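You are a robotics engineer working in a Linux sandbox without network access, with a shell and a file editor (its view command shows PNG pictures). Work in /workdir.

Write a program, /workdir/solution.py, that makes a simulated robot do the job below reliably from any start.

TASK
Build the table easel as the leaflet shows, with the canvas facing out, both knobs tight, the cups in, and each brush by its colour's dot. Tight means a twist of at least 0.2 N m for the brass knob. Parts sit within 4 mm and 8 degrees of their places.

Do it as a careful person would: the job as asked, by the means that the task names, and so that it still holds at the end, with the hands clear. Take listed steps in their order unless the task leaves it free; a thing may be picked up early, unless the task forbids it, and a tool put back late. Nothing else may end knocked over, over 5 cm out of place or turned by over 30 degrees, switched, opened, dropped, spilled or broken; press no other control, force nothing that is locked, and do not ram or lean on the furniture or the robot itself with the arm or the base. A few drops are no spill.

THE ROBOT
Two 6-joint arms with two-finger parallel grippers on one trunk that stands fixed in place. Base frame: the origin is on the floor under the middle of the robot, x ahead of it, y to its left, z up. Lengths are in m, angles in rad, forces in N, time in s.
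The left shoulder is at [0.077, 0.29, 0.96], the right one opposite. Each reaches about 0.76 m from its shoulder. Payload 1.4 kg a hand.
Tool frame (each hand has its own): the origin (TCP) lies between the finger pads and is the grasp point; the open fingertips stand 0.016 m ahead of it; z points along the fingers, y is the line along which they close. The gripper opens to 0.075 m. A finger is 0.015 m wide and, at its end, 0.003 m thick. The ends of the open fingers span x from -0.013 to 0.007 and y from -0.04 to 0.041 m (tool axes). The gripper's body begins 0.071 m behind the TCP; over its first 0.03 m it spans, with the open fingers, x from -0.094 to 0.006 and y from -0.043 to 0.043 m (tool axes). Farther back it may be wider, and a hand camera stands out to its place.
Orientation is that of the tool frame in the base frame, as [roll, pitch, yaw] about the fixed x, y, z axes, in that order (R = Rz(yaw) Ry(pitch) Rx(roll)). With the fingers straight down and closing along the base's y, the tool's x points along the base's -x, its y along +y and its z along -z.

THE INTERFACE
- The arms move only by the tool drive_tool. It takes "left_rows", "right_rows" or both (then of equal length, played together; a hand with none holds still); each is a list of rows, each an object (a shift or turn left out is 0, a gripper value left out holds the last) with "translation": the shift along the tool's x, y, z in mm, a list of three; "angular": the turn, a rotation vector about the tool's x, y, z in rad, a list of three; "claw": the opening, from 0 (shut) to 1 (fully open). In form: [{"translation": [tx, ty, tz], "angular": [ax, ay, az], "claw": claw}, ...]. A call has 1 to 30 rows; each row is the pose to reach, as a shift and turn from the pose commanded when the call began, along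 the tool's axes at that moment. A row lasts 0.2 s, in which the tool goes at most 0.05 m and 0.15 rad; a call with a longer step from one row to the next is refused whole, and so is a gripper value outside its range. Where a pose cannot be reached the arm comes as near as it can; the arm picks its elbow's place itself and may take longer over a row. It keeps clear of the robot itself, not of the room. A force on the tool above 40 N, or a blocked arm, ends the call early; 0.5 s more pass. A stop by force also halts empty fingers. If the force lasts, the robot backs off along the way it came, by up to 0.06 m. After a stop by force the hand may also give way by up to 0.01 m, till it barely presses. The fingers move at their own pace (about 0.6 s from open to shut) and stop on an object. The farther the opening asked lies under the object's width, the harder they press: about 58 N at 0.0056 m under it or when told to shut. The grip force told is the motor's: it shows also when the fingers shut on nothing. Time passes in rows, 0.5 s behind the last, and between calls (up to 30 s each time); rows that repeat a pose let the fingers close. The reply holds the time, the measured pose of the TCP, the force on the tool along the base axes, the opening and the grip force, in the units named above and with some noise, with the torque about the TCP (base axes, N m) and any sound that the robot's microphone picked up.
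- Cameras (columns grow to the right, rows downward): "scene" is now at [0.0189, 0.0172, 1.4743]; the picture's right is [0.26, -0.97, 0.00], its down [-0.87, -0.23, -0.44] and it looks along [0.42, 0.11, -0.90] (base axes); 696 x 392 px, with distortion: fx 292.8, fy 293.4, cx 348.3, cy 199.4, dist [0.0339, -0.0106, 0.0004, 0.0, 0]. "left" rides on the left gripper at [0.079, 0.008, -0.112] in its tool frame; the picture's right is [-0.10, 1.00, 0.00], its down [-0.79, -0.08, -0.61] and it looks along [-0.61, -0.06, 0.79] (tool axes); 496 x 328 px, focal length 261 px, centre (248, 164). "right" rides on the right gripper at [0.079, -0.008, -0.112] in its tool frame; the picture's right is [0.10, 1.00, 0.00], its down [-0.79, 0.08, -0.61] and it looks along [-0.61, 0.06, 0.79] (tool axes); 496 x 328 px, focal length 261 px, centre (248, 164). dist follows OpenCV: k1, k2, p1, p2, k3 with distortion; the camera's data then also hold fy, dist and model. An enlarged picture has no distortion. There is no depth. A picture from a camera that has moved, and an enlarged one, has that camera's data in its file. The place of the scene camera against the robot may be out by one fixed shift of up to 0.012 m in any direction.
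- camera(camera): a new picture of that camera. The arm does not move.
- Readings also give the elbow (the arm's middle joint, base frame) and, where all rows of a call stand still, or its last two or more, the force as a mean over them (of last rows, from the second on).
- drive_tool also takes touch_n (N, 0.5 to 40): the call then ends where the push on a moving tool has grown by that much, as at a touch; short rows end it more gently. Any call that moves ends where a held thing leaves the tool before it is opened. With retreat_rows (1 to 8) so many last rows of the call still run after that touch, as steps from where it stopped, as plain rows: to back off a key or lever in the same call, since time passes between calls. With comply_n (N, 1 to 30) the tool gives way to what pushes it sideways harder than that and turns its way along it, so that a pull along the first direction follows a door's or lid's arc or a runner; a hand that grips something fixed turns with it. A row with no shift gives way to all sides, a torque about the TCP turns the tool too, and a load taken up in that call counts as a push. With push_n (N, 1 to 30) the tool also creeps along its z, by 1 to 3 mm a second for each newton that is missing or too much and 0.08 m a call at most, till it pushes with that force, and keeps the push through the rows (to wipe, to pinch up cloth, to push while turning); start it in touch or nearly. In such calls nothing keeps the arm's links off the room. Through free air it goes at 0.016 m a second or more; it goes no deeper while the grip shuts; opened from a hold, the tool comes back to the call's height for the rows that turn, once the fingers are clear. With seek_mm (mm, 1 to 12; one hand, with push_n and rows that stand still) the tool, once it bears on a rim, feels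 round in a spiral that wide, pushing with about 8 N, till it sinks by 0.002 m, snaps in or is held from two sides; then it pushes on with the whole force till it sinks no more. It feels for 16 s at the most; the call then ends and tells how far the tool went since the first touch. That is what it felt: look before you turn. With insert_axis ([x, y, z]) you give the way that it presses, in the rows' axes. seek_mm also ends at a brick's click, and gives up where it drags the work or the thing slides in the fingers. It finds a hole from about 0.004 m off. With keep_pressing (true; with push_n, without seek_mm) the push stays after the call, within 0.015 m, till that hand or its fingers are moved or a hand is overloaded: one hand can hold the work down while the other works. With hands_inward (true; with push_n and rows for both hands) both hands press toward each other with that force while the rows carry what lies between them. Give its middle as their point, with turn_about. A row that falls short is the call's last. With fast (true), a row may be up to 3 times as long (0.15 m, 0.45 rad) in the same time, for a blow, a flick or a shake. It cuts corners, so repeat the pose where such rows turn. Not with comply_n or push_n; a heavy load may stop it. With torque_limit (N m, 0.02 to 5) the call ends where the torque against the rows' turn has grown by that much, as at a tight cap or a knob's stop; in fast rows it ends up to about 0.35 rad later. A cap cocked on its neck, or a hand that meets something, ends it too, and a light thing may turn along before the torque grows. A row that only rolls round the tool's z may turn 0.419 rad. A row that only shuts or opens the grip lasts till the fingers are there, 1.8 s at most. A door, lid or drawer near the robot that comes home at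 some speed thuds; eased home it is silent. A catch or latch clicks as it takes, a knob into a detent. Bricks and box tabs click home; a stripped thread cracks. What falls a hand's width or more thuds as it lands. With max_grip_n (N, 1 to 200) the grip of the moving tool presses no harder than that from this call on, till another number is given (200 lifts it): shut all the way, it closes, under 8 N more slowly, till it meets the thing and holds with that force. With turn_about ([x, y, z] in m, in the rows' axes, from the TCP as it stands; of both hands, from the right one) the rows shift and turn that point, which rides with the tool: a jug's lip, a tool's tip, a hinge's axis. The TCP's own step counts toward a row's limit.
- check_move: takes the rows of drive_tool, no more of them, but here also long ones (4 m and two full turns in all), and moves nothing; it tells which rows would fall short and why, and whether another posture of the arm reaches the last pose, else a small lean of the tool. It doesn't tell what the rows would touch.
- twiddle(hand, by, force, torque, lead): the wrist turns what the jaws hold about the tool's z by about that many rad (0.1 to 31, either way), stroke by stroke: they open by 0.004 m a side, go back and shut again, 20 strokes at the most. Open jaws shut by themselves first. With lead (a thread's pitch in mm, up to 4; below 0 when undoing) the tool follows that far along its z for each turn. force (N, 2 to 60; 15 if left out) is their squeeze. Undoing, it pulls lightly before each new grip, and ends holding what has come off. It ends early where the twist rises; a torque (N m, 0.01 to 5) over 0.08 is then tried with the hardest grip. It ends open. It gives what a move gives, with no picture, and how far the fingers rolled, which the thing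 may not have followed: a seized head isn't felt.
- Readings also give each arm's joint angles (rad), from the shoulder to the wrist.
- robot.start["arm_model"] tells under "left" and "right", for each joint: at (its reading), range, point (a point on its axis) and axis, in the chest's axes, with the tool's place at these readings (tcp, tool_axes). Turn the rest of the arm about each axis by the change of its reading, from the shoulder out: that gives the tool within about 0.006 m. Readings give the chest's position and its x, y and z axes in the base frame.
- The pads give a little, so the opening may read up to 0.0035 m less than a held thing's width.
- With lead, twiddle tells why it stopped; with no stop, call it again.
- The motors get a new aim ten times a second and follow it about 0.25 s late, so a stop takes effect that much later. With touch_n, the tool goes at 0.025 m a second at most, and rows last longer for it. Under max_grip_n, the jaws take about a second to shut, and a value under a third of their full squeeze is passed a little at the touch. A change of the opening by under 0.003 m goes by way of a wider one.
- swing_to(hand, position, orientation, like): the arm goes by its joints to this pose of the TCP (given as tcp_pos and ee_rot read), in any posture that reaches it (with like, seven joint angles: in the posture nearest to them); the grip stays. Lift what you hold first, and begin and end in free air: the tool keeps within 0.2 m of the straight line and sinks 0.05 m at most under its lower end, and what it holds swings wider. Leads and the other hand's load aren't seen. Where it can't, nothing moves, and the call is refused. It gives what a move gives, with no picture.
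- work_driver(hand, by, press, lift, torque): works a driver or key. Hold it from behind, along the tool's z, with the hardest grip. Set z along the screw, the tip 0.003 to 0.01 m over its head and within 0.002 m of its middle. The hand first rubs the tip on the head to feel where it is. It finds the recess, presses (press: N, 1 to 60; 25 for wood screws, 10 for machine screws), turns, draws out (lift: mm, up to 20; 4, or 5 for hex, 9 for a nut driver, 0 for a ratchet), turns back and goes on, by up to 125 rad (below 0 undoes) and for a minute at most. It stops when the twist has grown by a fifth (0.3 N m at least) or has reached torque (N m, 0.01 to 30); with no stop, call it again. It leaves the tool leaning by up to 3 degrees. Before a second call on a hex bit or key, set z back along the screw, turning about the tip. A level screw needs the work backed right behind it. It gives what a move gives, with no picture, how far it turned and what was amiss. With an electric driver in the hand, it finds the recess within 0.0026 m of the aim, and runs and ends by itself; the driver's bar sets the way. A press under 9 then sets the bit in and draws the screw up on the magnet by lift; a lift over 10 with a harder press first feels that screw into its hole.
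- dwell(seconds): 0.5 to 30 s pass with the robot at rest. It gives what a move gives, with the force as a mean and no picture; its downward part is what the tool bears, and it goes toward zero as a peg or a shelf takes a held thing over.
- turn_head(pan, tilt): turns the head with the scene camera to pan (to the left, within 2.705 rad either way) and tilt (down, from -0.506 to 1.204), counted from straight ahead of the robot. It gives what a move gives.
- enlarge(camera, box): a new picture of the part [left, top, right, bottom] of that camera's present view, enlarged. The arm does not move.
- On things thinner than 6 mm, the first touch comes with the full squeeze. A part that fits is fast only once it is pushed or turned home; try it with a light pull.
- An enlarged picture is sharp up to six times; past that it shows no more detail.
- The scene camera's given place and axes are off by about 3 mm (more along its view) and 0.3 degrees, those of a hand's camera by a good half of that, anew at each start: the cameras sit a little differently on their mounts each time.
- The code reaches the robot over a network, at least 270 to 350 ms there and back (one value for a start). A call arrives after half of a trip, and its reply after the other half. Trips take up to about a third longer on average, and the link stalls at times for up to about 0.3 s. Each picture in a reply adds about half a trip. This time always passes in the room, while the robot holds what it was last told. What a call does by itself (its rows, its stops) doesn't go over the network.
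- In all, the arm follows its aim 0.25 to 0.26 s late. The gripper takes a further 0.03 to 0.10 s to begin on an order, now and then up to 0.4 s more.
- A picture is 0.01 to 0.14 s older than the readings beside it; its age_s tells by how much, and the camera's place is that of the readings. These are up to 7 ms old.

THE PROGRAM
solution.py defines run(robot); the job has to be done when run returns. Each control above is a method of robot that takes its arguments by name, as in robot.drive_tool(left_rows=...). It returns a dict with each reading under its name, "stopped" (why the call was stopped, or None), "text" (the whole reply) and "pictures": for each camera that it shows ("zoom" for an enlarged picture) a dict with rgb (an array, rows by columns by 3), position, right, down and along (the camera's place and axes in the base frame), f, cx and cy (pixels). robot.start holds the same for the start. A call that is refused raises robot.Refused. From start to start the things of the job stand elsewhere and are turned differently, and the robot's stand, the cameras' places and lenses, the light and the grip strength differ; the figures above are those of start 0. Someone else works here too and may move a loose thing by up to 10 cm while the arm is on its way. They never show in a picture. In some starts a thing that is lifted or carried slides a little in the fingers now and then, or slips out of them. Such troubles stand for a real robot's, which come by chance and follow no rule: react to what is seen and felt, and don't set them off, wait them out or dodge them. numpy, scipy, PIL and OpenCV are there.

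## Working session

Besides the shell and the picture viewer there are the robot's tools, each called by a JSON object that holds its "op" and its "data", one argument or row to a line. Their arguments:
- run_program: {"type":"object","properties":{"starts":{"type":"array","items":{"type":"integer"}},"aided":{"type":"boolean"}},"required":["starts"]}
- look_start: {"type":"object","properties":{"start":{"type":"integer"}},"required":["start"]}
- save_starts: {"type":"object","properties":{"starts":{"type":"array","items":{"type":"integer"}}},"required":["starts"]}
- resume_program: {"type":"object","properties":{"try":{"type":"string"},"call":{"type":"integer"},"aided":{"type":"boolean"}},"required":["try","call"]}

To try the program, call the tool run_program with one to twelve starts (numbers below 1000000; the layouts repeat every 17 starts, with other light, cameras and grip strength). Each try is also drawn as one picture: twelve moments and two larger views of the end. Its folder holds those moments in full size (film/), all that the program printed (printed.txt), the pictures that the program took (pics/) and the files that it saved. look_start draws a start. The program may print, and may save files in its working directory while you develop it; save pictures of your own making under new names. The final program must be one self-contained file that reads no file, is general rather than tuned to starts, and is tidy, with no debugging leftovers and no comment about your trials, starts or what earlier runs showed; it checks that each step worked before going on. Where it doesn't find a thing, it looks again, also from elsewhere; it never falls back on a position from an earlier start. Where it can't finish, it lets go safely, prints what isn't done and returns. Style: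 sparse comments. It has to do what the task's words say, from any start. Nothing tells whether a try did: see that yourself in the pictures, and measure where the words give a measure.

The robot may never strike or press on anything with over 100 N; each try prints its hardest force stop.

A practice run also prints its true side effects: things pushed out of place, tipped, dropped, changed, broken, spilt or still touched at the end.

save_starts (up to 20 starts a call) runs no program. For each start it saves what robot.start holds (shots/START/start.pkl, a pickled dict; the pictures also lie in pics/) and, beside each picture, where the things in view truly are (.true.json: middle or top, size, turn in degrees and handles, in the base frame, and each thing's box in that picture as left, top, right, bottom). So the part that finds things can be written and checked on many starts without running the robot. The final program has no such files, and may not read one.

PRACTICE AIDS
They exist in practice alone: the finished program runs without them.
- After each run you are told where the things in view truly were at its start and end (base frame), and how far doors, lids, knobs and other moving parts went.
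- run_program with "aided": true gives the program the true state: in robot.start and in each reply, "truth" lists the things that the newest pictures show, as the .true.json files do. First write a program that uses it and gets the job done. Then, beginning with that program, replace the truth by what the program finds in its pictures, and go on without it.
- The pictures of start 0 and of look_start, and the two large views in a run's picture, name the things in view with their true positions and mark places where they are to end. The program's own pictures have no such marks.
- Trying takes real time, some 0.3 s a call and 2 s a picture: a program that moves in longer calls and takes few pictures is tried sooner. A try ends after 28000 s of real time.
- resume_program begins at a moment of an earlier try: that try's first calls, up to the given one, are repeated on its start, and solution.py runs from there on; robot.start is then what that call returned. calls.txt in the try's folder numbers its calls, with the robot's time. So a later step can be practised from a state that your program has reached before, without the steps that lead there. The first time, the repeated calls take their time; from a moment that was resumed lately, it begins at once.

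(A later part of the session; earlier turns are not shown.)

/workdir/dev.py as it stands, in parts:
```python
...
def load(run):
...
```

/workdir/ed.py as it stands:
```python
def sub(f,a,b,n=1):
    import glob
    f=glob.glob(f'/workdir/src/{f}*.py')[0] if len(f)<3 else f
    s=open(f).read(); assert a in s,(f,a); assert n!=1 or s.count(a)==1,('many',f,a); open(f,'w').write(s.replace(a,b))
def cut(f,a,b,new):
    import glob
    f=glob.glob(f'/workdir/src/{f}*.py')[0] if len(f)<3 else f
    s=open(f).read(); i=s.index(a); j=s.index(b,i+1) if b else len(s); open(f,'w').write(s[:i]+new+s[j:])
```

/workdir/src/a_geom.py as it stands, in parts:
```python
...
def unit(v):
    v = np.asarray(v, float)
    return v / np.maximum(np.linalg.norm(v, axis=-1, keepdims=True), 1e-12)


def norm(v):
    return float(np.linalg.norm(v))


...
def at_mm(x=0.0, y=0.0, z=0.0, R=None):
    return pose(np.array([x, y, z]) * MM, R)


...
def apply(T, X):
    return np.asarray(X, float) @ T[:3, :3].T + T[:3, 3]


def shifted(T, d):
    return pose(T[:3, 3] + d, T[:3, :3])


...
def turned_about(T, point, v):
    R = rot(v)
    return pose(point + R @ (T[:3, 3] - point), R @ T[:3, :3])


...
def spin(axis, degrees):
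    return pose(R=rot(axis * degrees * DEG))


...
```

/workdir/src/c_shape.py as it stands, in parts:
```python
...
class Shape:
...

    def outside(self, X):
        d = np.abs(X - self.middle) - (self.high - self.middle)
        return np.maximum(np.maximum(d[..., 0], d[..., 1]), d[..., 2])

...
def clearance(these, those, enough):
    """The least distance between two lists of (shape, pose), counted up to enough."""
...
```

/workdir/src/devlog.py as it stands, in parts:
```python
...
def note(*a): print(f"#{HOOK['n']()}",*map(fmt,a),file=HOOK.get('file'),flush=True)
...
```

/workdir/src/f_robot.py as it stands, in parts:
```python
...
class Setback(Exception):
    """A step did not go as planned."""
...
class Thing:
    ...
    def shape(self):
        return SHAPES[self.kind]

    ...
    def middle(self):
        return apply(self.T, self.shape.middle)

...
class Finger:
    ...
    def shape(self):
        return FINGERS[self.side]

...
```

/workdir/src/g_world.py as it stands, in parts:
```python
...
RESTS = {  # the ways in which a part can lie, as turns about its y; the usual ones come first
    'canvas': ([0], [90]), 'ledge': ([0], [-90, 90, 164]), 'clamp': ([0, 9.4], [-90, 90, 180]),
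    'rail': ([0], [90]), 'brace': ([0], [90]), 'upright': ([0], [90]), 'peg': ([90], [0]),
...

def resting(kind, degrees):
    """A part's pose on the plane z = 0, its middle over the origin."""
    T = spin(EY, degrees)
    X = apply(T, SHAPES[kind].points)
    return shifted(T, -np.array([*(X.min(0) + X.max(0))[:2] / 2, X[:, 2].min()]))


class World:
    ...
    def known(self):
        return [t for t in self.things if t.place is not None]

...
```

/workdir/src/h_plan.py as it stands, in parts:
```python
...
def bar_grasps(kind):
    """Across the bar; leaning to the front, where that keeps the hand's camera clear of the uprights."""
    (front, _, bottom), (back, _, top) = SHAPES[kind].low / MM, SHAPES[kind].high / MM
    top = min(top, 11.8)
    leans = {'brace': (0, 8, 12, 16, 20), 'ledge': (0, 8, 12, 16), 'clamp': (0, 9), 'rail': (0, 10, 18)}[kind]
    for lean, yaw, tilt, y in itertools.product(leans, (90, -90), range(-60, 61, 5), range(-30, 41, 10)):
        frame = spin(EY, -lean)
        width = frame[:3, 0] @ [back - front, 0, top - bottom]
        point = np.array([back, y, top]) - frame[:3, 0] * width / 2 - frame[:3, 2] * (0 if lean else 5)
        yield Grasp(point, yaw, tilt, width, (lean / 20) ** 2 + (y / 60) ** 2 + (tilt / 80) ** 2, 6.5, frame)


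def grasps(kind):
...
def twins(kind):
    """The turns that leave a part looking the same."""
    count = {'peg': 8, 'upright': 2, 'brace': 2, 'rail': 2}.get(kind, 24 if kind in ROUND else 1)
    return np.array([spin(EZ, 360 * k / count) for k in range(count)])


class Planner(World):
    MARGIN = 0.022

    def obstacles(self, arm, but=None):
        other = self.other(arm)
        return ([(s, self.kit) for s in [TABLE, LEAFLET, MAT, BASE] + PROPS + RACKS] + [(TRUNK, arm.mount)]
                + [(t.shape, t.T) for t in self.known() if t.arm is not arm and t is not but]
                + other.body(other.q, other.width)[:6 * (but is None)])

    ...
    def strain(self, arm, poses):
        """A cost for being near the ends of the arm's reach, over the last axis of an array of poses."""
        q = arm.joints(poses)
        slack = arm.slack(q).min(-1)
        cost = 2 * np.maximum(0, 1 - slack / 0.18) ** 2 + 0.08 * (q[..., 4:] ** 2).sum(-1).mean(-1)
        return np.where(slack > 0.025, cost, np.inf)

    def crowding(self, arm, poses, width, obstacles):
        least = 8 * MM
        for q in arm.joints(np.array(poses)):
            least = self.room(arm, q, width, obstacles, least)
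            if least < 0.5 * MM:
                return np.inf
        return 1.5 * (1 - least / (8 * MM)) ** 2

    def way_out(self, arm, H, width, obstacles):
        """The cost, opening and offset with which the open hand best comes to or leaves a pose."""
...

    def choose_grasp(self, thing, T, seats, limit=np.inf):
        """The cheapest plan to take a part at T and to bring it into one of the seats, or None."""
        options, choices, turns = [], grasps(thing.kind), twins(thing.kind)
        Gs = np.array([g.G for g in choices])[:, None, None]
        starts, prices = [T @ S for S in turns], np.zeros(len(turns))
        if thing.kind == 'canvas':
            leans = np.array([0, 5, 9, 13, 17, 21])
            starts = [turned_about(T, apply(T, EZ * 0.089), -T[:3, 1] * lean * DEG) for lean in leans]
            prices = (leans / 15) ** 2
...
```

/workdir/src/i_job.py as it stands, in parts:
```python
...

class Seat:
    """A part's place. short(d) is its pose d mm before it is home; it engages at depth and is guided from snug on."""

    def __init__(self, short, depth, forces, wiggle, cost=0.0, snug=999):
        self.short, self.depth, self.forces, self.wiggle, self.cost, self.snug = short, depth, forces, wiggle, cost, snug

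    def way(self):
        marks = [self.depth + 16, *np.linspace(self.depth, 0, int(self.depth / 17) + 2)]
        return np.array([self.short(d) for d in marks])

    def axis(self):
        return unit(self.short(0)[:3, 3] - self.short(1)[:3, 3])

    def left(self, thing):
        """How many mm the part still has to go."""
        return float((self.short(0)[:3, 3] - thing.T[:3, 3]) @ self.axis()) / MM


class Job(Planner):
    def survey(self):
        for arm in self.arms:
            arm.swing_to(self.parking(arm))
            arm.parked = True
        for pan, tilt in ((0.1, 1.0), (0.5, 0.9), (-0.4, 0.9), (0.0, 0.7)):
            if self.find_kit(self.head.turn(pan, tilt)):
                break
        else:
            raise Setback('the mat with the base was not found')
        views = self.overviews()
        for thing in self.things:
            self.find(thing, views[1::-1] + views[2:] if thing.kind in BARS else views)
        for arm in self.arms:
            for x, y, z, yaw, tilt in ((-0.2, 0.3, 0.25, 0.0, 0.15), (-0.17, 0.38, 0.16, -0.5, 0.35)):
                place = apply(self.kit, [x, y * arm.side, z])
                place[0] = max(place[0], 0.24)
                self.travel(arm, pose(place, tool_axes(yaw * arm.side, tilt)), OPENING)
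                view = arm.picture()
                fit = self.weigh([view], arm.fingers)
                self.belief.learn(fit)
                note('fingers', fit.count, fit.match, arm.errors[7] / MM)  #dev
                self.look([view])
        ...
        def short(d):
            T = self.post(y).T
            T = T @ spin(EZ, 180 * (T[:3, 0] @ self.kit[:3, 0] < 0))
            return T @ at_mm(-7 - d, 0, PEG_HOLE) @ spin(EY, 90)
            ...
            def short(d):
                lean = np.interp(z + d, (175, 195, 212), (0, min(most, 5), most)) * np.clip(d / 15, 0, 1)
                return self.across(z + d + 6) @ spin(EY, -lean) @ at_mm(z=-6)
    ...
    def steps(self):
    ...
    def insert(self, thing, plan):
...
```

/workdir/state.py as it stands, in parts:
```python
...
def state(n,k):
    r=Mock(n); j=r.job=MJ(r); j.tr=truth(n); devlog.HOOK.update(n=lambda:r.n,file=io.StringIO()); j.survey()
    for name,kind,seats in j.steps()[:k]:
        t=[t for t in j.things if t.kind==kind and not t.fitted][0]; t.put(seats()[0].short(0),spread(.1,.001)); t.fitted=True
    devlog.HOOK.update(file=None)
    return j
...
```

```bash
cd /workdir && grep -h gripped runs/01[0-6]*/log.txt | cut -c1-80; sed -n 210,252p runs/014_start0/log.txt | cut -c1-200; grep -n "rub\|hover\|left\|LEFT" runs/015_start0/log.txt | grep -v orient | head -20 | cut -c1-200
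```

```text
#42 gripped 19.00 20.00 59.70 [-0.7 -0.2 1.0]
#44 gripped 18.90 20.00 59.60 [-0.9 -0.2 -0.6]
#41 gripped 19.00 20.00 59.80 [-1.4 0.1 -0.1]
#42 gripped 19.10 20.00 57.90 [0.8 -1.7 0.6]
#78 gripped 19.10 20.00 57.50 [1.2 1.1 0.8]
#115 gripped 32.50 33.56 57.60 [-1.5 0.0 0.9]
#149 gripped 12.80 14.00 57.90 [0.4 -2.0 1.3]
#174 gripped 12.80 14.00 57.90 [-1.2 -0.3 1.8]
#202 gripped 43.80 44.82 57.40 [0.2 -0.1 0.3]
#233 gripped 12.20 12.90 58.20 [1.2 -1.6 2.1]
#257 gripped 47.00 48.15 57.90 [3.4 1.4 0.4]
#286 gripped 27.80 28.98 57.60 [-0.0 0.5 1.4]
#42 gripped 19.10 20.00 50.00 [-1.9 2.3 0.2]
#79 gripped 16.30 20.00 49.90 [1.4 -0.3 0.3]
#312 gripped 24.90 25.80 58.50 [-1.5 2.0 0.8]
#139 PLAN left 2.64 [-9.2 0.0 -21.2] z [7.1 -5.0 -5.0] jaws 30.00 seat 0.00
#140   route 0
#142   orient left 726 0.84 17.30 [-0.0 0.9 -1.8 5.3 -1.3 0.8]
#142   follow peg l30:0.90/-0.0 col 0.75 x2 0.05 [0.2 0.0 0.0 -0.0 1.7 -2.9]
#142      true [-126.0 -220.0 7.0] err [0.8 0.1 -0.3] tilt 90.8/90
#144   orient left 684 0.83 5.46 [0.0 0.1 -0.3 1.3 -0.1 -0.4]
#144   follow peg l30:0.90/-0.2 col 0.75 x2 0.05 [-0.1 -0.1 -0.0 -0.0 1.7 -1.7]
#144      true [-126.0 -220.0 7.0] err [0.7 -0.0 -0.4] tilt 90.9/90
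#145    reach [2.4 -0.2 -1.5]
#146    reach [0.6 1.3 -1.6]
#147    reach [-2.0 0.5 -1.7]
#148    reach [-1.3 0.4 -1.0]
#149 gripped 12.80 14.00 57.90 [0.4 -2.0 1.3]
#151   orient left 745 0.84 3.13 [0.4 0.4 0.4 0.6 -0.3 1.3]
#151   follow peg l24:0.72/1.0 col 0.75 x2 3.04 [-0.2 -0.7 1.4 -0.6 -54.0 -16.6]
#151      true [-126.0 -219.0 34.0] err [1.4 -0.4 0.6] tilt 87.7/90
#151   route 20
#154   orient left 752 0.82 14.77 [-1.6 1.4 -0.8 -1.0 0.3 -2.7]
#154   orient scene 1253 0.94 0.46 [0.2 -0.0 0.1 -0.0 0.3 0.1]
#154   follow peg l21:0.82/-0.3 s41:0.91/-0.5 col 0.96 x2 2.11 [-1.1 -0.2 -0.7 0.0 30.3 -19.4]
#154      true [-51.0 70.0 55.0] err [1.1 -0.6 -0.1] tilt 91.7/88
#154   doubt 0.29
#155    reach [0.2 -0.9 0.1]
#157   orient left 655 0.85 2.05 [0.2 0.2 -0.3 0.4 -0.4 1.1]
#157   orient scene 1221 0.94 0.35 [0.2 -0.0 0.1 -0.0 0.2 0.1]
#157   follow peg l20:0.77/-0.3 s43:0.90/-0.6 col 0.96 x2 0.54 [0.0 0.1 -0.2 -0.1 6.4 1.6]
#157      true [-37.0 71.0 58.0] err [1.3 -0.1 -0.5] tilt 90.3/89
#157   hover 33.07 [-0.0 0.9 -0.8 0.1 3.3 0.6]
#158   rub 23.00 1.00 left 22.06 [0.0 0.4 0.7 -0.6 -6.2 2.8] F [-0.3 0.5 -1.4] lag [0.7 -3.8 -6.1 -8.4 7.6 -1.3]
#159   rub 18.06 2.00 left 14.23 [-0.0 3.4 1.0 5.1 -15.9 13.0] F [0.3 -0.6 -1.9] lag [2.0 -8.8 -9.9 -13.8 9.7 1.3]
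#160   rub 10.23 3.00 left 8.07 [-0.0 3.9 0.8 2.5 -22.1 19.1] F [-0.2 -0.4 -2.7] lag [3.9 -12.8 -17.3 -25.7 23.7 -5.2]
#161   rub -3.00 3.00 left -3.52 [-0.0 3.4 0.8 -6.8 -17.8 14.1] F [-1.5 -0.5 -1.4] lag [1.1 -10.9 -14.0 -39.0 36.2 -4.7]
#162   rub -3.00 3.00 left -3.82 [-0.0 3.1 0.7 -11.0 -15.9 11.9] F [-3.4 0.8 -1.0] lag [2.0 -11.9 -14.3 -37.0 32.3 -4.4]
#163   rub -3.00 6.00 left -4.43 [-0.0 3.6 0.6 -12.3 -19.6 15.4] F [-7.3 -1.0 -1.6] lag [6.5 -18.9 -31.6 -73.4 55.2 -5.4]
#164   rub -4.43 0.00 left -3.32 [-0.0 2.5 0.6 -16.5 -14.7 12.8] F [1.1 0.0 0.4] lag [1.4 0.1 -1.0 -5.7 3.4 -3.3]
#164 NO WAY OUT
#168   orient left 500 0.78 8.44 [-1.0 -0.6 -0.5 0.1 1.0 -0.3]
#168   orient scene 1090 0.81 21.02 [-0.2 -0.1 -0.2 0.0 0.1 0.4]
#168   follow peg l23:0.59/0.5 s32:0.68/0.2 col 0.95 x2 1.83 [0.8 -0.7 -1.3 0.0 -5.1 4.1]
#168      true [-3.0 70.0 58.0] err [1.1 -0.6 -1.0] tilt 89.8/92
#168 RESULT peg True [0.8 -0.6 -1.3 -0.3 -4.8 5.3]
#168 STEP 4 right peg real 632 cpu 37
#168 PLAN right 2.43 [-9.2 0.0 -21.2] z [7.1 5.0 -5.0] jaws 30.00 seat 0.00
1:#306 PLAN left 2.13 [7.1 0.0 -7.1]
24:#321   hover 15.89 [-0.5 0.5 -0.0 2.2 4.7 -1.3]
25:#322   rub 8.20 1.00 left 6.49 [-1.1 1.1 -0.0 -2.8 9.4 -0.2] F [-2.7 0.3 -0.2] lag [-0.1 2.9 0.0 4.9 4.3 -3.1]
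26:#323   rub 2.49 1.00 left 6.38 [-0.9 2.3 -0.0 -8.5 1.2 6.5] F [-4.5 0.7 -0.2] lag [-2.0 13.6 3.4 -0.8 4.0 -7.4]
27:#324   rub 2.14 2.00 left 6.24 [-1.2 1.1 -0.0 -5.1 -4.0 1.9] F [-0.9 0.2 2.1] lag [0.3 22.1 3.2 22.4 1.0 -4.2]
32:#326 left 5.61
39:#333 LEFT 5.52
50:#343 LEFT 5.00
60:#352 LEFT 4.56
67:#360 LEFT 4.05
74:#368 LEFT 3.92
81:#376 LEFT 3.34
88:#384 LEFT 2.95
95:#392 LEFT 2.72
102:#400 LEFT 2.36
109:#408 LEFT 1.95
116:#416 LEFT 1.52
123:#424 LEFT 1.21
```

```bash
cd /workdir && cp -r src tmp/src_run14 && cat > tmp/e1.py <<'EOF'
import sys; sys.path.insert(0,'/workdir')
from ed import *
cut('i','class Seat:','class Job','')
sub('h','''class Planner(World):''','''class Seat:
    """A part's place. short(d) is its pose d mm before it is home; it engages at depth and is guided from snug on."""

    def __init__(self, short, depth, forces=(), wiggle=0.0, cost=0.0, snug=999):
        self.short, self.depth, self.forces, self.wiggle, self.cost, self.snug = short, depth, forces, wiggle, cost, snug

    def way(self):
        marks = [self.depth + 16, *np.linspace(self.depth, 0, int(self.depth / 17) + 2)]
        return np.array([self.short(d) for d in marks])

    def axis(self):
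        return unit(self.short(0)[:3, 3] - self.short(1)[:3, 3])

    def left(self, thing):
        """How many mm the part still has to go."""
        return float((self.short(0)[:3, 3] - thing.T[:3, 3]) @ self.axis()) / MM


def lying(T, cost=0.0):
    return Seat(lambda d: shifted(T, EZ * d * MM), 16, cost=cost)


def as_found(thing):
    """The canvas may also be taken at a slant: the closing fingers then tip it forward in its rack."""
    T, leans = thing.T, (0, 5, 9, 13, 17, 21) if thing.kind == 'canvas' and thing.T[2, 2] > 0.9 else (0,)
    return [lying(turned_about(T, apply(T, EZ * 0.089), -T[:3, 1] * lean * DEG), (lean / 15) ** 2) for lean in leans]


class Transfer:
    """Finds the cheapest chain of grasps that takes a part from the first of some stations to the second,
    if need be by way of the others. A station is a list of seats. Clearances are worked out only when they matter."""

    def __init__(self, planner, thing, stations, holds=None):
        self.planner, self.thing = planner, thing
        self.obstacles = planner.obstacles(planner.arms[0], thing)
        self.holds = holds or list(itertools.product(planner.arms, grasps(thing.kind)))
        self.prices = np.array([g.cost for _, g in self.holds])
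        self.tools = np.array([g.G for _, g in self.holds])
        self.tips = np.array([apply(g.G, np.vstack([f.points + EY * k * g.width / 2 for k, f in FINGERS.items()]))
                              for _, g in self.holds])
        self.variants, self.costs, self.rated = [], [], {}
        self.least = np.zeros((0, len(self.holds)))
        self.extend(stations)

    def extend(self, stations):
        turns = twins(self.thing.kind)
        for seats in stations:
            ways = np.concatenate([seat.way() @ turns[:, None] for seat in seats])
            floor = min(apply(ways[0, -1], self.thing.shape.points)[:, 2].min(), self.planner.kit[2, 3])
            above = (self.tips @ ways[:, -1, 2, :3].T).min(1) + ways[:, -1, 2, 3] > floor - MM
            costs = np.full(above.shape, np.inf)
            for arm in self.planner.arms:
                h, j = np.nonzero(above & np.array([[a is arm] for a, _ in self.holds]))
                far = norm(ways[0, -1, :3, 3] - arm.chain.shoulder)
                costs[h, j] = self.planner.strain(arm, ways[j] @ self.tools[h, None]) + far
            self.variants.append(list(itertools.product(seats, turns)))
            self.costs.append(costs + [seat.cost for seat, _ in self.variants[-1]])
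        self.least = np.array([costs.min(1) for costs in self.costs])

    def rate(self, station, hold):
        """Adds the cost of clearance to a hold's best variant at a station. False if that was done before."""
        j = self.costs[station][hold].argmin()
        if (station, hold, j) in self.rated:
            return False
        (arm, grasp), (seat, turn) = self.holds[hold], self.variants[station][j]
        if clearance([(PALM, grasp.G), (CAMERAS[arm.side], grasp.G)], [(self.thing.shape, np.eye(4))], 0.01) < 4 * MM:
            rating = (np.inf,)
        elif seat.forces:
            rating = (self.planner.crowding(arm, seat.way()[::-1] @ turn @ grasp.G, grasp.width + 5 * MM, self.obstacles),)
        else:
            rating = self.planner.way_out(arm, seat.short(0) @ turn @ grasp.G, grasp.width, self.obstacles)
        self.rated[station, hold, j] = rating
        self.costs[station][hold, j] += rating[0] - 0.1
        self.least[station, hold] = self.costs[station][hold].min()
        return True

    def leg(self, a, b):
        while True:
            totals = self.least[a] + self.least[b] + self.prices
            hold = totals.argmin()
            if totals[hold] == np.inf:
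                return None
            if not (self.rate(b, hold) or self.rate(a, hold)):
                break
        i, j = (self.costs[station][hold].argmin() for station in (a, b))
        (arm, grasp), (start, turn), (seat, twin) = self.holds[hold], self.variants[a][i], self.variants[b][j]
        return SimpleNamespace(cost=totals[hold], arm=arm, grasp=grasp, approach=self.rated[a, hold, i][1:],
                               turn=inv(self.thing.T) @ start.short(0) @ turn, seat=seat, twin=twin)

    def detour(self):
        """The first leg of the cheapest chain with the fewest stops."""
        best = (np.inf, None)
        for tries in range(60):
            onward = [(self.least + self.least[1] + self.prices).min(1)]
            while onward[-1][0] == np.inf and len(onward) < 5 and len(self.least) > 2:
                by_hold = (self.least[2:] + onward[-1][2:, None]).min(0)
                onward.append((self.least + by_hold + self.prices).min(1))
            if onward[-1][0] + 0.1 * tries >= best[0]:
                break
            chain = [0]
            for rest in onward[-2::-1]:
                chain.append(2 + ((self.least[2:] + self.least[chain[-1]] + self.prices).min(1) + rest[2:]).argmin())
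            legs = [self.leg(a, b) for a, b in zip(chain, chain[1:] + [1])]
            if all(legs):
                best = min(best, (sum(leg.cost for leg in legs), legs[0]), key=lambda option: option[0])
                note('  detour', tries, chain, np.array([leg.cost for leg in legs]), len(self.rated))  #dev
        return best[1]


class Planner(World):''')
cut('h','    def choose_grasp',None,'''    def stages(self, thing):
        """Free places on the mat where the part could be put down."""
        obstacles = [(s, T) for s, T in self.obstacles(self.arms[0], thing) if s not in (MAT, TABLE)]
        spots = list(itertools.product(range(-160, 60, 15), range(-400, 401, 25), range(0, 360, 15)))
        usual, others = RESTS[thing.kind]
        seats = []
        for degrees in others + usual[:1] * (thing.kind not in SLOTS):
            rest, count = resting(thing.kind, degrees), len(seats) + 250
            for x, y, yaw in np.random.default_rng(0).permutation(spots):
                T = at_mm(x, y) @ spin(EZ, yaw) @ rest
                if len(seats) < count and MAT.outside(apply(T, thing.shape.points)[:, :2], 2).max() < -8 * MM:
                    room = clearance([(thing.shape, self.kit @ T)], obstacles, 0.04)
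                    if room > 0.014:
                        seats.append([lying(self.kit @ T, (1 - room / 0.04) ** 2)])
        return seats

    def plan(self, things, seats):
        """One of the parts, with its next move: into a seat, or else to where it can be grasped better."""
        transfers = [Transfer(self, thing, [as_found(thing), seats]) for thing in things]
        moves = [transfer.leg(0, 1) for transfer in transfers]
        if any(moves):
            return min(((t, m) for t, m in zip(things, moves) if m), key=lambda pair: pair[1].cost)
        for transfer in transfers:
            transfer.extend(self.stages(transfer.thing))
            move = transfer.detour()
            if move:
                return transfer.thing, move
        raise Setback('no grasp serves')
''')
sub('h','range(-30, 41, 10)):','(-30, -15, 0, 10, 20, 30, 40)):')
sub('c','''    def outside(self, X):
        d = np.abs(X - self.middle) - (self.high - self.middle)
        return np.maximum(np.maximum(d[..., 0], d[..., 1]), d[..., 2])''','''    def outside(self, X, axes=3):
        d = np.abs(X - self.middle[:axes]) - (self.high - self.middle)[:axes]
        return np.maximum(np.maximum(d[..., 0], d[..., 1]), d[..., -1])''')
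sub('g',"'clamp': ([0, 9.4],","'clamp': ([9.4, 0],")
sub('g','''

def resting(''','''
SLOTS = {  # where the racks hold parts upright
    'upright': [(0, -190), (70, -190)], 'canvas': [(80, -325)],
    **{colour: [(5, y) for y in (-255, -300, -345, -390)] for colour in BRUSH_COLOURS}}


def resting(''')
EOF
python tmp/e1.py; cat > tmp/p4.py <<'EOF'
import sys; sys.path.insert(0,'/workdir')
from state import *
def show(n,k,dx=0):
    j=state(n,k); name,kind,seats=j.steps()[k]; t0=time.time()
    if dx:
        j.kit=shifted(j.kit,EX*dx)
        for t in j.known(): t.place=shifted(t.place,EX*dx)
    try:
        t,p=j.plan([t for t in j.things if t.kind==kind and not t.fitted],seats())
        T=inv(j.kit)@p.seat.short(0)
        print(n,name,p.arm.name,round(p.cost,2),'final' if p.seat.forces else 'stage',T[:3,3],T[:3,2],T[:3,0],'tool',(T@p.twin@p.grasp.G)[:3,2],round(time.time()-t0,1),'s')
    except Setback as e: print(n,name,e,round(time.time()-t0,1))
if __name__=='__main__':
  for a in [(0,0),(0,2),(0,3),(0,5),(0,6),(1,3),(6,3),(6,4),(1,7),(13,7),(2,7),(5,12),(2,2,-.04),(2,6,-.04),(2,7,-.04)]: show(*a)
EOF
python tmp/p4.py; python - <<'EOF'
import json,glob
for f in glob.glob('/workdir/shots/0/pics/*.true.json'):
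    for t in json.load(open(f))['things']: print(t['name'],t['centre'],t['size'],t['yaw'])
EOF
```

```text
0 left upright left 1.45 final [0.    0.07  0.005] [0. 0. 1.] [1. 0. 0.] tool [ 0.866  0.    -0.5  ] 0.3 s
0 brace left 2.72 final [0.     0.     0.0278] [0. 0. 1.] [1. 0. 0.] tool [ 0.2008 -0.2588 -0.9448] 2.9 s
0 left peg right 2.46 final [-0.007  0.07   0.058] [1. 0. 0.] [ 0.  0. -1.] tool [ 0.766   0.4545 -0.4545] 1.5 s
0 ledge left 2.77 final [0.    0.    0.065] [0. 0. 1.] [1. 0. 0.] tool [ 0.1371 -0.1736 -0.9752] 2.3 s
0 canvas right 3.62 final [-0.0148  0.      0.0768] [-0.0407  0.      0.9992] [0.9992 0.     0.0407] tool [ 0.0262  0.766  -0.6423] 0.2 s
#18   detour 0 [0, np.int64(342)] [2.5 2.5] 253
#18   detour 1 [0, np.int64(350)] [2.5 2.6] 316
#18   detour 2 [0, np.int64(288)] [2.6 2.4] 351
#18   detour 3 [0, np.int64(463)] [2.6 2.6] 385
#18   detour 4 [0, np.int64(497)] [2.6 2.4] 436
#18   detour 6 [0, np.int64(336)] [3.0 2.5] 563
#18   detour 7 [0, np.int64(490)] [2.7 2.5] 598
#18   detour 8 [0, np.int64(388)] [2.6 2.6] 636
#18   detour 9 [0, np.int64(361)] [2.6 2.5] 653
#18   detour 10 [0, np.int64(408)] [2.6 2.8] 685
#18   detour 11 [0, np.int64(461)] [2.6 2.7] 726
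#18   detour 12 [0, np.int64(270)] [2.6 3.0] 752
#18   detour 13 [0, np.int64(415)] [2.6 2.7] 784
#18   detour 14 [0, np.int64(466)] [2.7 3.7] 816
#18   detour 16 [0, np.int64(426)] [2.7 2.7] 880
1 left peg right 2.5 stage [-0.1337 -0.2228  0.007 ] [ 0.866 -0.5    0.   ] [ 0. -0. -1.] tool [ 0.1504 -0.0868 -0.9848] 12.5 s
#19   detour 0 [0, np.int64(347)] [3.2 2.1] 304
#19   detour 5 [0, np.int64(271)] [3.4 2.6] 538
#19   detour 6 [0, np.int64(404)] [3.3 2.3] 554
#19   detour 9 [0, np.int64(480)] [3.4 2.3] 633
#19   detour 10 [0, np.int64(435)] [3.4 2.3] 649
#19   detour 11 [0, np.int64(495)] [3.5 2.3] 675
#19   detour 12 [0, np.int64(263)] [3.4 2.8] 695
#19   detour 14 [0, np.int64(259)] [3.4 2.9] 743
#19   detour 15 [0, np.int64(494)] [3.6 2.9] 763
#19   detour 17 [0, np.int64(268)] [3.3 2.6] 804
#19   detour 19 [0, np.int64(469)] [3.3 2.4] 849
#19   detour 21 [0, np.int64(434)] [3.5 2.9] 903
#19   detour 22 [0, np.int64(470)] [3.7 3.0] 924
6 left peg left 3.21 stage [-0.16   -0.1457  0.007 ] [-0. -1.  0.] [-0. -0. -1.] tool [ 0.      0.1736 -0.9848] 11.3 s
#19   detour 0 [0, np.int64(377)] [2.9 2.4] 320
#19   detour 1 [0, np.int64(364)] [3.3 2.3] 400
#19   detour 2 [0, np.int64(357)] [3.0 2.3] 420
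#19   detour 3 [0, np.int64(352)] [3.3 2.5] 441
#19   detour 6 [0, np.int64(274)] [3.4 2.4] 531
#19   detour 8 [0, np.int64(353)] [3.0 2.4] 571
#19   detour 9 [0, np.int64(366)] [3.0 2.3] 591
#19   detour 12 [0, np.int64(343)] [3.2 2.4] 698
#19   detour 15 [0, np.int64(349)] [3.4 2.3] 755
6 right peg right 2.96 stage [-0.13   -0.2293  0.007 ] [0. 1. 0.] [ 0.  0. -1.] tool [-0.     -0.1736 -0.9848] 9.8 s
#18   detour 0 [0, np.int64(303)] [2.4 1.8] 269
#18   detour 1 [0, np.int64(311)] [2.4 1.8] 412
#18   detour 2 [0, np.int64(306)] [2.4 1.9] 554
#18   detour 3 [0, np.int64(314)] [2.2 2.1] 729
#18   detour 4 [0, np.int64(312)] [2.2 2.1] 881
#18   detour 5 [0, np.int64(310)] [2.2 2.1] 1035
#18   detour 6 [0, np.int64(302)] [2.6 2.0] 1156
#18   detour 7 [0, np.int64(307)] [2.7 2.0] 1235
#18   detour 8 [0, np.int64(308)] [2.6 2.1] 1316
#18   detour 9 [0, np.int64(301)] [2.6 2.1] 1394
1 clamp left 2.4 stage [-0.1384  0.25    0.0026] [0.1633 0.     0.9866] [ 0.9866  0.     -0.1633] tool [-0.007   0.0872 -0.9962] 25.0 s
#18   detour 0 [0, np.int64(330)] [2.8 2.7] 269
#18   detour 1 [0, np.int64(328)] [2.8 2.7] 410
#18   detour 2 [0, np.int64(326)] [2.8 2.9] 567
#18   detour 3 [0, np.int64(319)] [2.9 2.6] 732
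#18   detour 4 [0, np.int64(327)] [2.9 2.6] 861
#18   detour 5 [0, np.int64(322)] [2.9 2.7] 1002
#18   detour 6 [0, np.int64(317)] [3.1 2.7] 1091
#18   detour 7 [0, np.int64(318)] [3.3 2.7] 1149
#18   detour 8 [0, np.int64(324)] [3.3 2.9] 1226
#18   detour 9 [0, np.int64(323)] [4.6 3.0] 1304
13 clamp left 2.76 stage [-0.1516  0.25    0.0026] [-0.1633  0.      0.9866] [-0.9866  0.     -0.1633] tool [ 0.007  -0.0872 -0.9962] 23.1 s
#18   detour 0 [0, np.int64(241)] [2.5 3.9] 232
#18   detour 1 [0, np.int64(240)] [2.5 3.9] 353
#18   detour 2 [0, np.int64(238)] [2.5 5.0] 489
#18   detour 3 [0, np.int64(236)] [2.7 3.3] 602
#18   detour 4 [0, np.int64(239)] [2.7 3.4] 696
#18   detour 5 [0, np.int64(237)] [2.7 3.4] 797
2 clamp left 2.65 stage [-0.1384  0.25    0.0026] [0.1633 0.     0.9866] [ 0.9866  0.     -0.1633] tool [-0.0069  0.1736 -0.9848] 18.7 s
5 right cup right 0.85 final [-0.0927 -0.03    0.0118] [0. 0. 1.] [1. 0. 0.] tool [ 0.5    0.    -0.866] 0.3 s
2 brace left 6.1 final [0.     0.     0.0278] [0. 0. 1.] [1. 0. 0.] tool [ 0.2714 -0.1736 -0.9467] 2.6 s
2 canvas right 3.6 final [-0.0148  0.      0.0768] [-0.0175  0.      0.9998] [0.9998 0.     0.0175] tool [ 0.0134  0.6428 -0.7659] 0.1 s
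#18   detour 0 [0, np.int64(241)] [2.4 2.9] 263
#18   detour 1 [0, np.int64(240)] [2.4 2.9] 404
#18   detour 2 [0, np.int64(238)] [2.4 3.4] 596
#18   detour 3 [0, np.int64(236)] [2.6 2.6] 727
#18   detour 4 [0, np.int64(239)] [2.6 2.6] 837
#18   detour 5 [0, np.int64(237)] [2.6 2.7] 950
2 clamp left 2.56 stage [-0.1384  0.25    0.0026] [0.1633 0.     0.9866] [ 0.9866  0.     -0.1633] tool [-0.007   0.0872 -0.9962] 19.4 s
easel upright [0.59, -0.09, 0.863] [0.02, 0.014, 0.228] -90.0
ledge peg [0.394, -0.12, 0.756] [0.014, 0.014, 0.048] -90.0
easel upright [0.52, -0.09, 0.863] [0.02, 0.014, 0.228] -90.0
ledge peg [0.394, -0.18, 0.756] [0.014, 0.014, 0.048] -90.0
bottom brace [0.49, 0.29, 0.765] [0.19, 0.032, 0.012] 0.0
canvas ledge [0.49, 0.354, 0.771] [0.21, 0.044, 0.024] 0.0
canvas clamp [0.49, 0.437, 0.761] [0.184, 0.046, 0.019] -180.0
top rail [0.49, 0.49, 0.764] [0.18, 0.028, 0.01] 0.0
painted canvas [0.6, -0.225, 0.799] [0.16, 0.013, 0.1] -90.0
dipping cup [0.47, -0.09, 0.769] [0.03, 0.03, 0.04] 51.0
dipping cup [0.45, -0.177, 0.769] [0.03, 0.03, 0.04] -90.0
red stencil brush [0.525, -0.245, 0.802] [0.016, 0.016, 0.106] -90.0
yellow stencil brush [0.525, -0.155, 0.802] [0.016, 0.016, 0.106] -90.0
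green stencil brush [0.525, -0.29, 0.802] [0.016, 0.016, 0.106] -90.0
blue stencil brush [0.525, -0.2, 0.802] [0.016, 0.016, 0.106] -90.0
brass knob [0.352, -0.216, 0.756] [0.026, 0.026, 0.014] 163.0
easel upright [0.59, -0.09, 0.863] [0.02, 0.014, 0.228] -90.0
ledge peg [0.394, -0.12, 0.756] [0.014, 0.014, 0.048] -90.0
easel upright [0.52, -0.09, 0.863] [0.02, 0.014, 0.228] -90.0
ledge peg [0.394, -0.18, 0.756] [0.014, 0.014, 0.048] -90.0
bottom brace [0.49, 0.29, 0.765] [0.19, 0.032, 0.012] 0.0
canvas ledge [0.49, 0.354, 0.771] [0.21, 0.044, 0.024] 0.0
canvas clamp [0.49, 0.437, 0.761] [0.184, 0.046, 0.019] -180.0
top rail [0.49, 0.49, 0.764] [0.18, 0.028, 0.01] 0.0
painted canvas [0.6, -0.225, 0.799] [0.16, 0.013, 0.1] -90.0
dipping cup [0.47, -0.09, 0.769] [0.03, 0.03, 0.04] 51.0
dipping cup [0.45, -0.177, 0.769] [0.03, 0.03, 0.04] -90.0
red stencil brush [0.525, -0.245, 0.802] [0.016, 0.016, 0.106] -90.0
yellow stencil brush [0.525, -0.155, 0.802] [0.016, 0.016, 0.106] -90.0
green stencil brush [0.525, -0.29, 0.802] [0.016, 0.016, 0.106] -90.0
blue stencil brush [0.525, -0.2, 0.802] [0.016, 0.016, 0.106] -90.0
brass knob [0.352, -0.216, 0.756] [0.026, 0.026, 0.014] 163.0
easel upright [0.59, -0.09, 0.863] [0.02, 0.014, 0.228] -90.0
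ledge peg [0.394, -0.12, 0.756] [0.014, 0.014, 0.048] -90.0
easel upright [0.52, -0.09, 0.863] [0.02, 0.014, 0.228] -90.0
ledge peg [0.394, -0.18, 0.756] [0.014, 0.014, 0.048] -90.0
bottom brace [0.49, 0.29, 0.765] [0.19, 0.032, 0.012] 0.0
canvas ledge [0.49, 0.354, 0.771] [0.21, 0.044, 0.024] 0.0
canvas clamp [0.49, 0.437, 0.761] [0.184, 0.046, 0.019] -180.0
top rail [0.49, 0.49, 0.764] [0.18, 0.028, 0.01] 0.0
painted canvas [0.6, -0.225, 0.799] [0.16, 0.013, 0.1] -90.0
dipping cup [0.47, -0.09, 0.769] [0.03, 0.03, 0.04] 51.0
dipping cup [0.45, -0.177, 0.769] [0.03, 0.03, 0.04] -90.0
red stencil brush [0.525, -0.245, 0.802] [0.016, 0.016, 0.106] -90.0
yellow stencil brush [0.525, -0.155, 0.802] [0.016, 0.016, 0.106] -90.0
green stencil brush [0.525, -0.29, 0.802] [0.016, 0.016, 0.106] -90.0
blue stencil brush [0.525, -0.2, 0.802] [0.016, 0.016, 0.106] -90.0
brass knob [0.352, -0.216, 0.756] [0.026, 0.026, 0.014] 163.0
```

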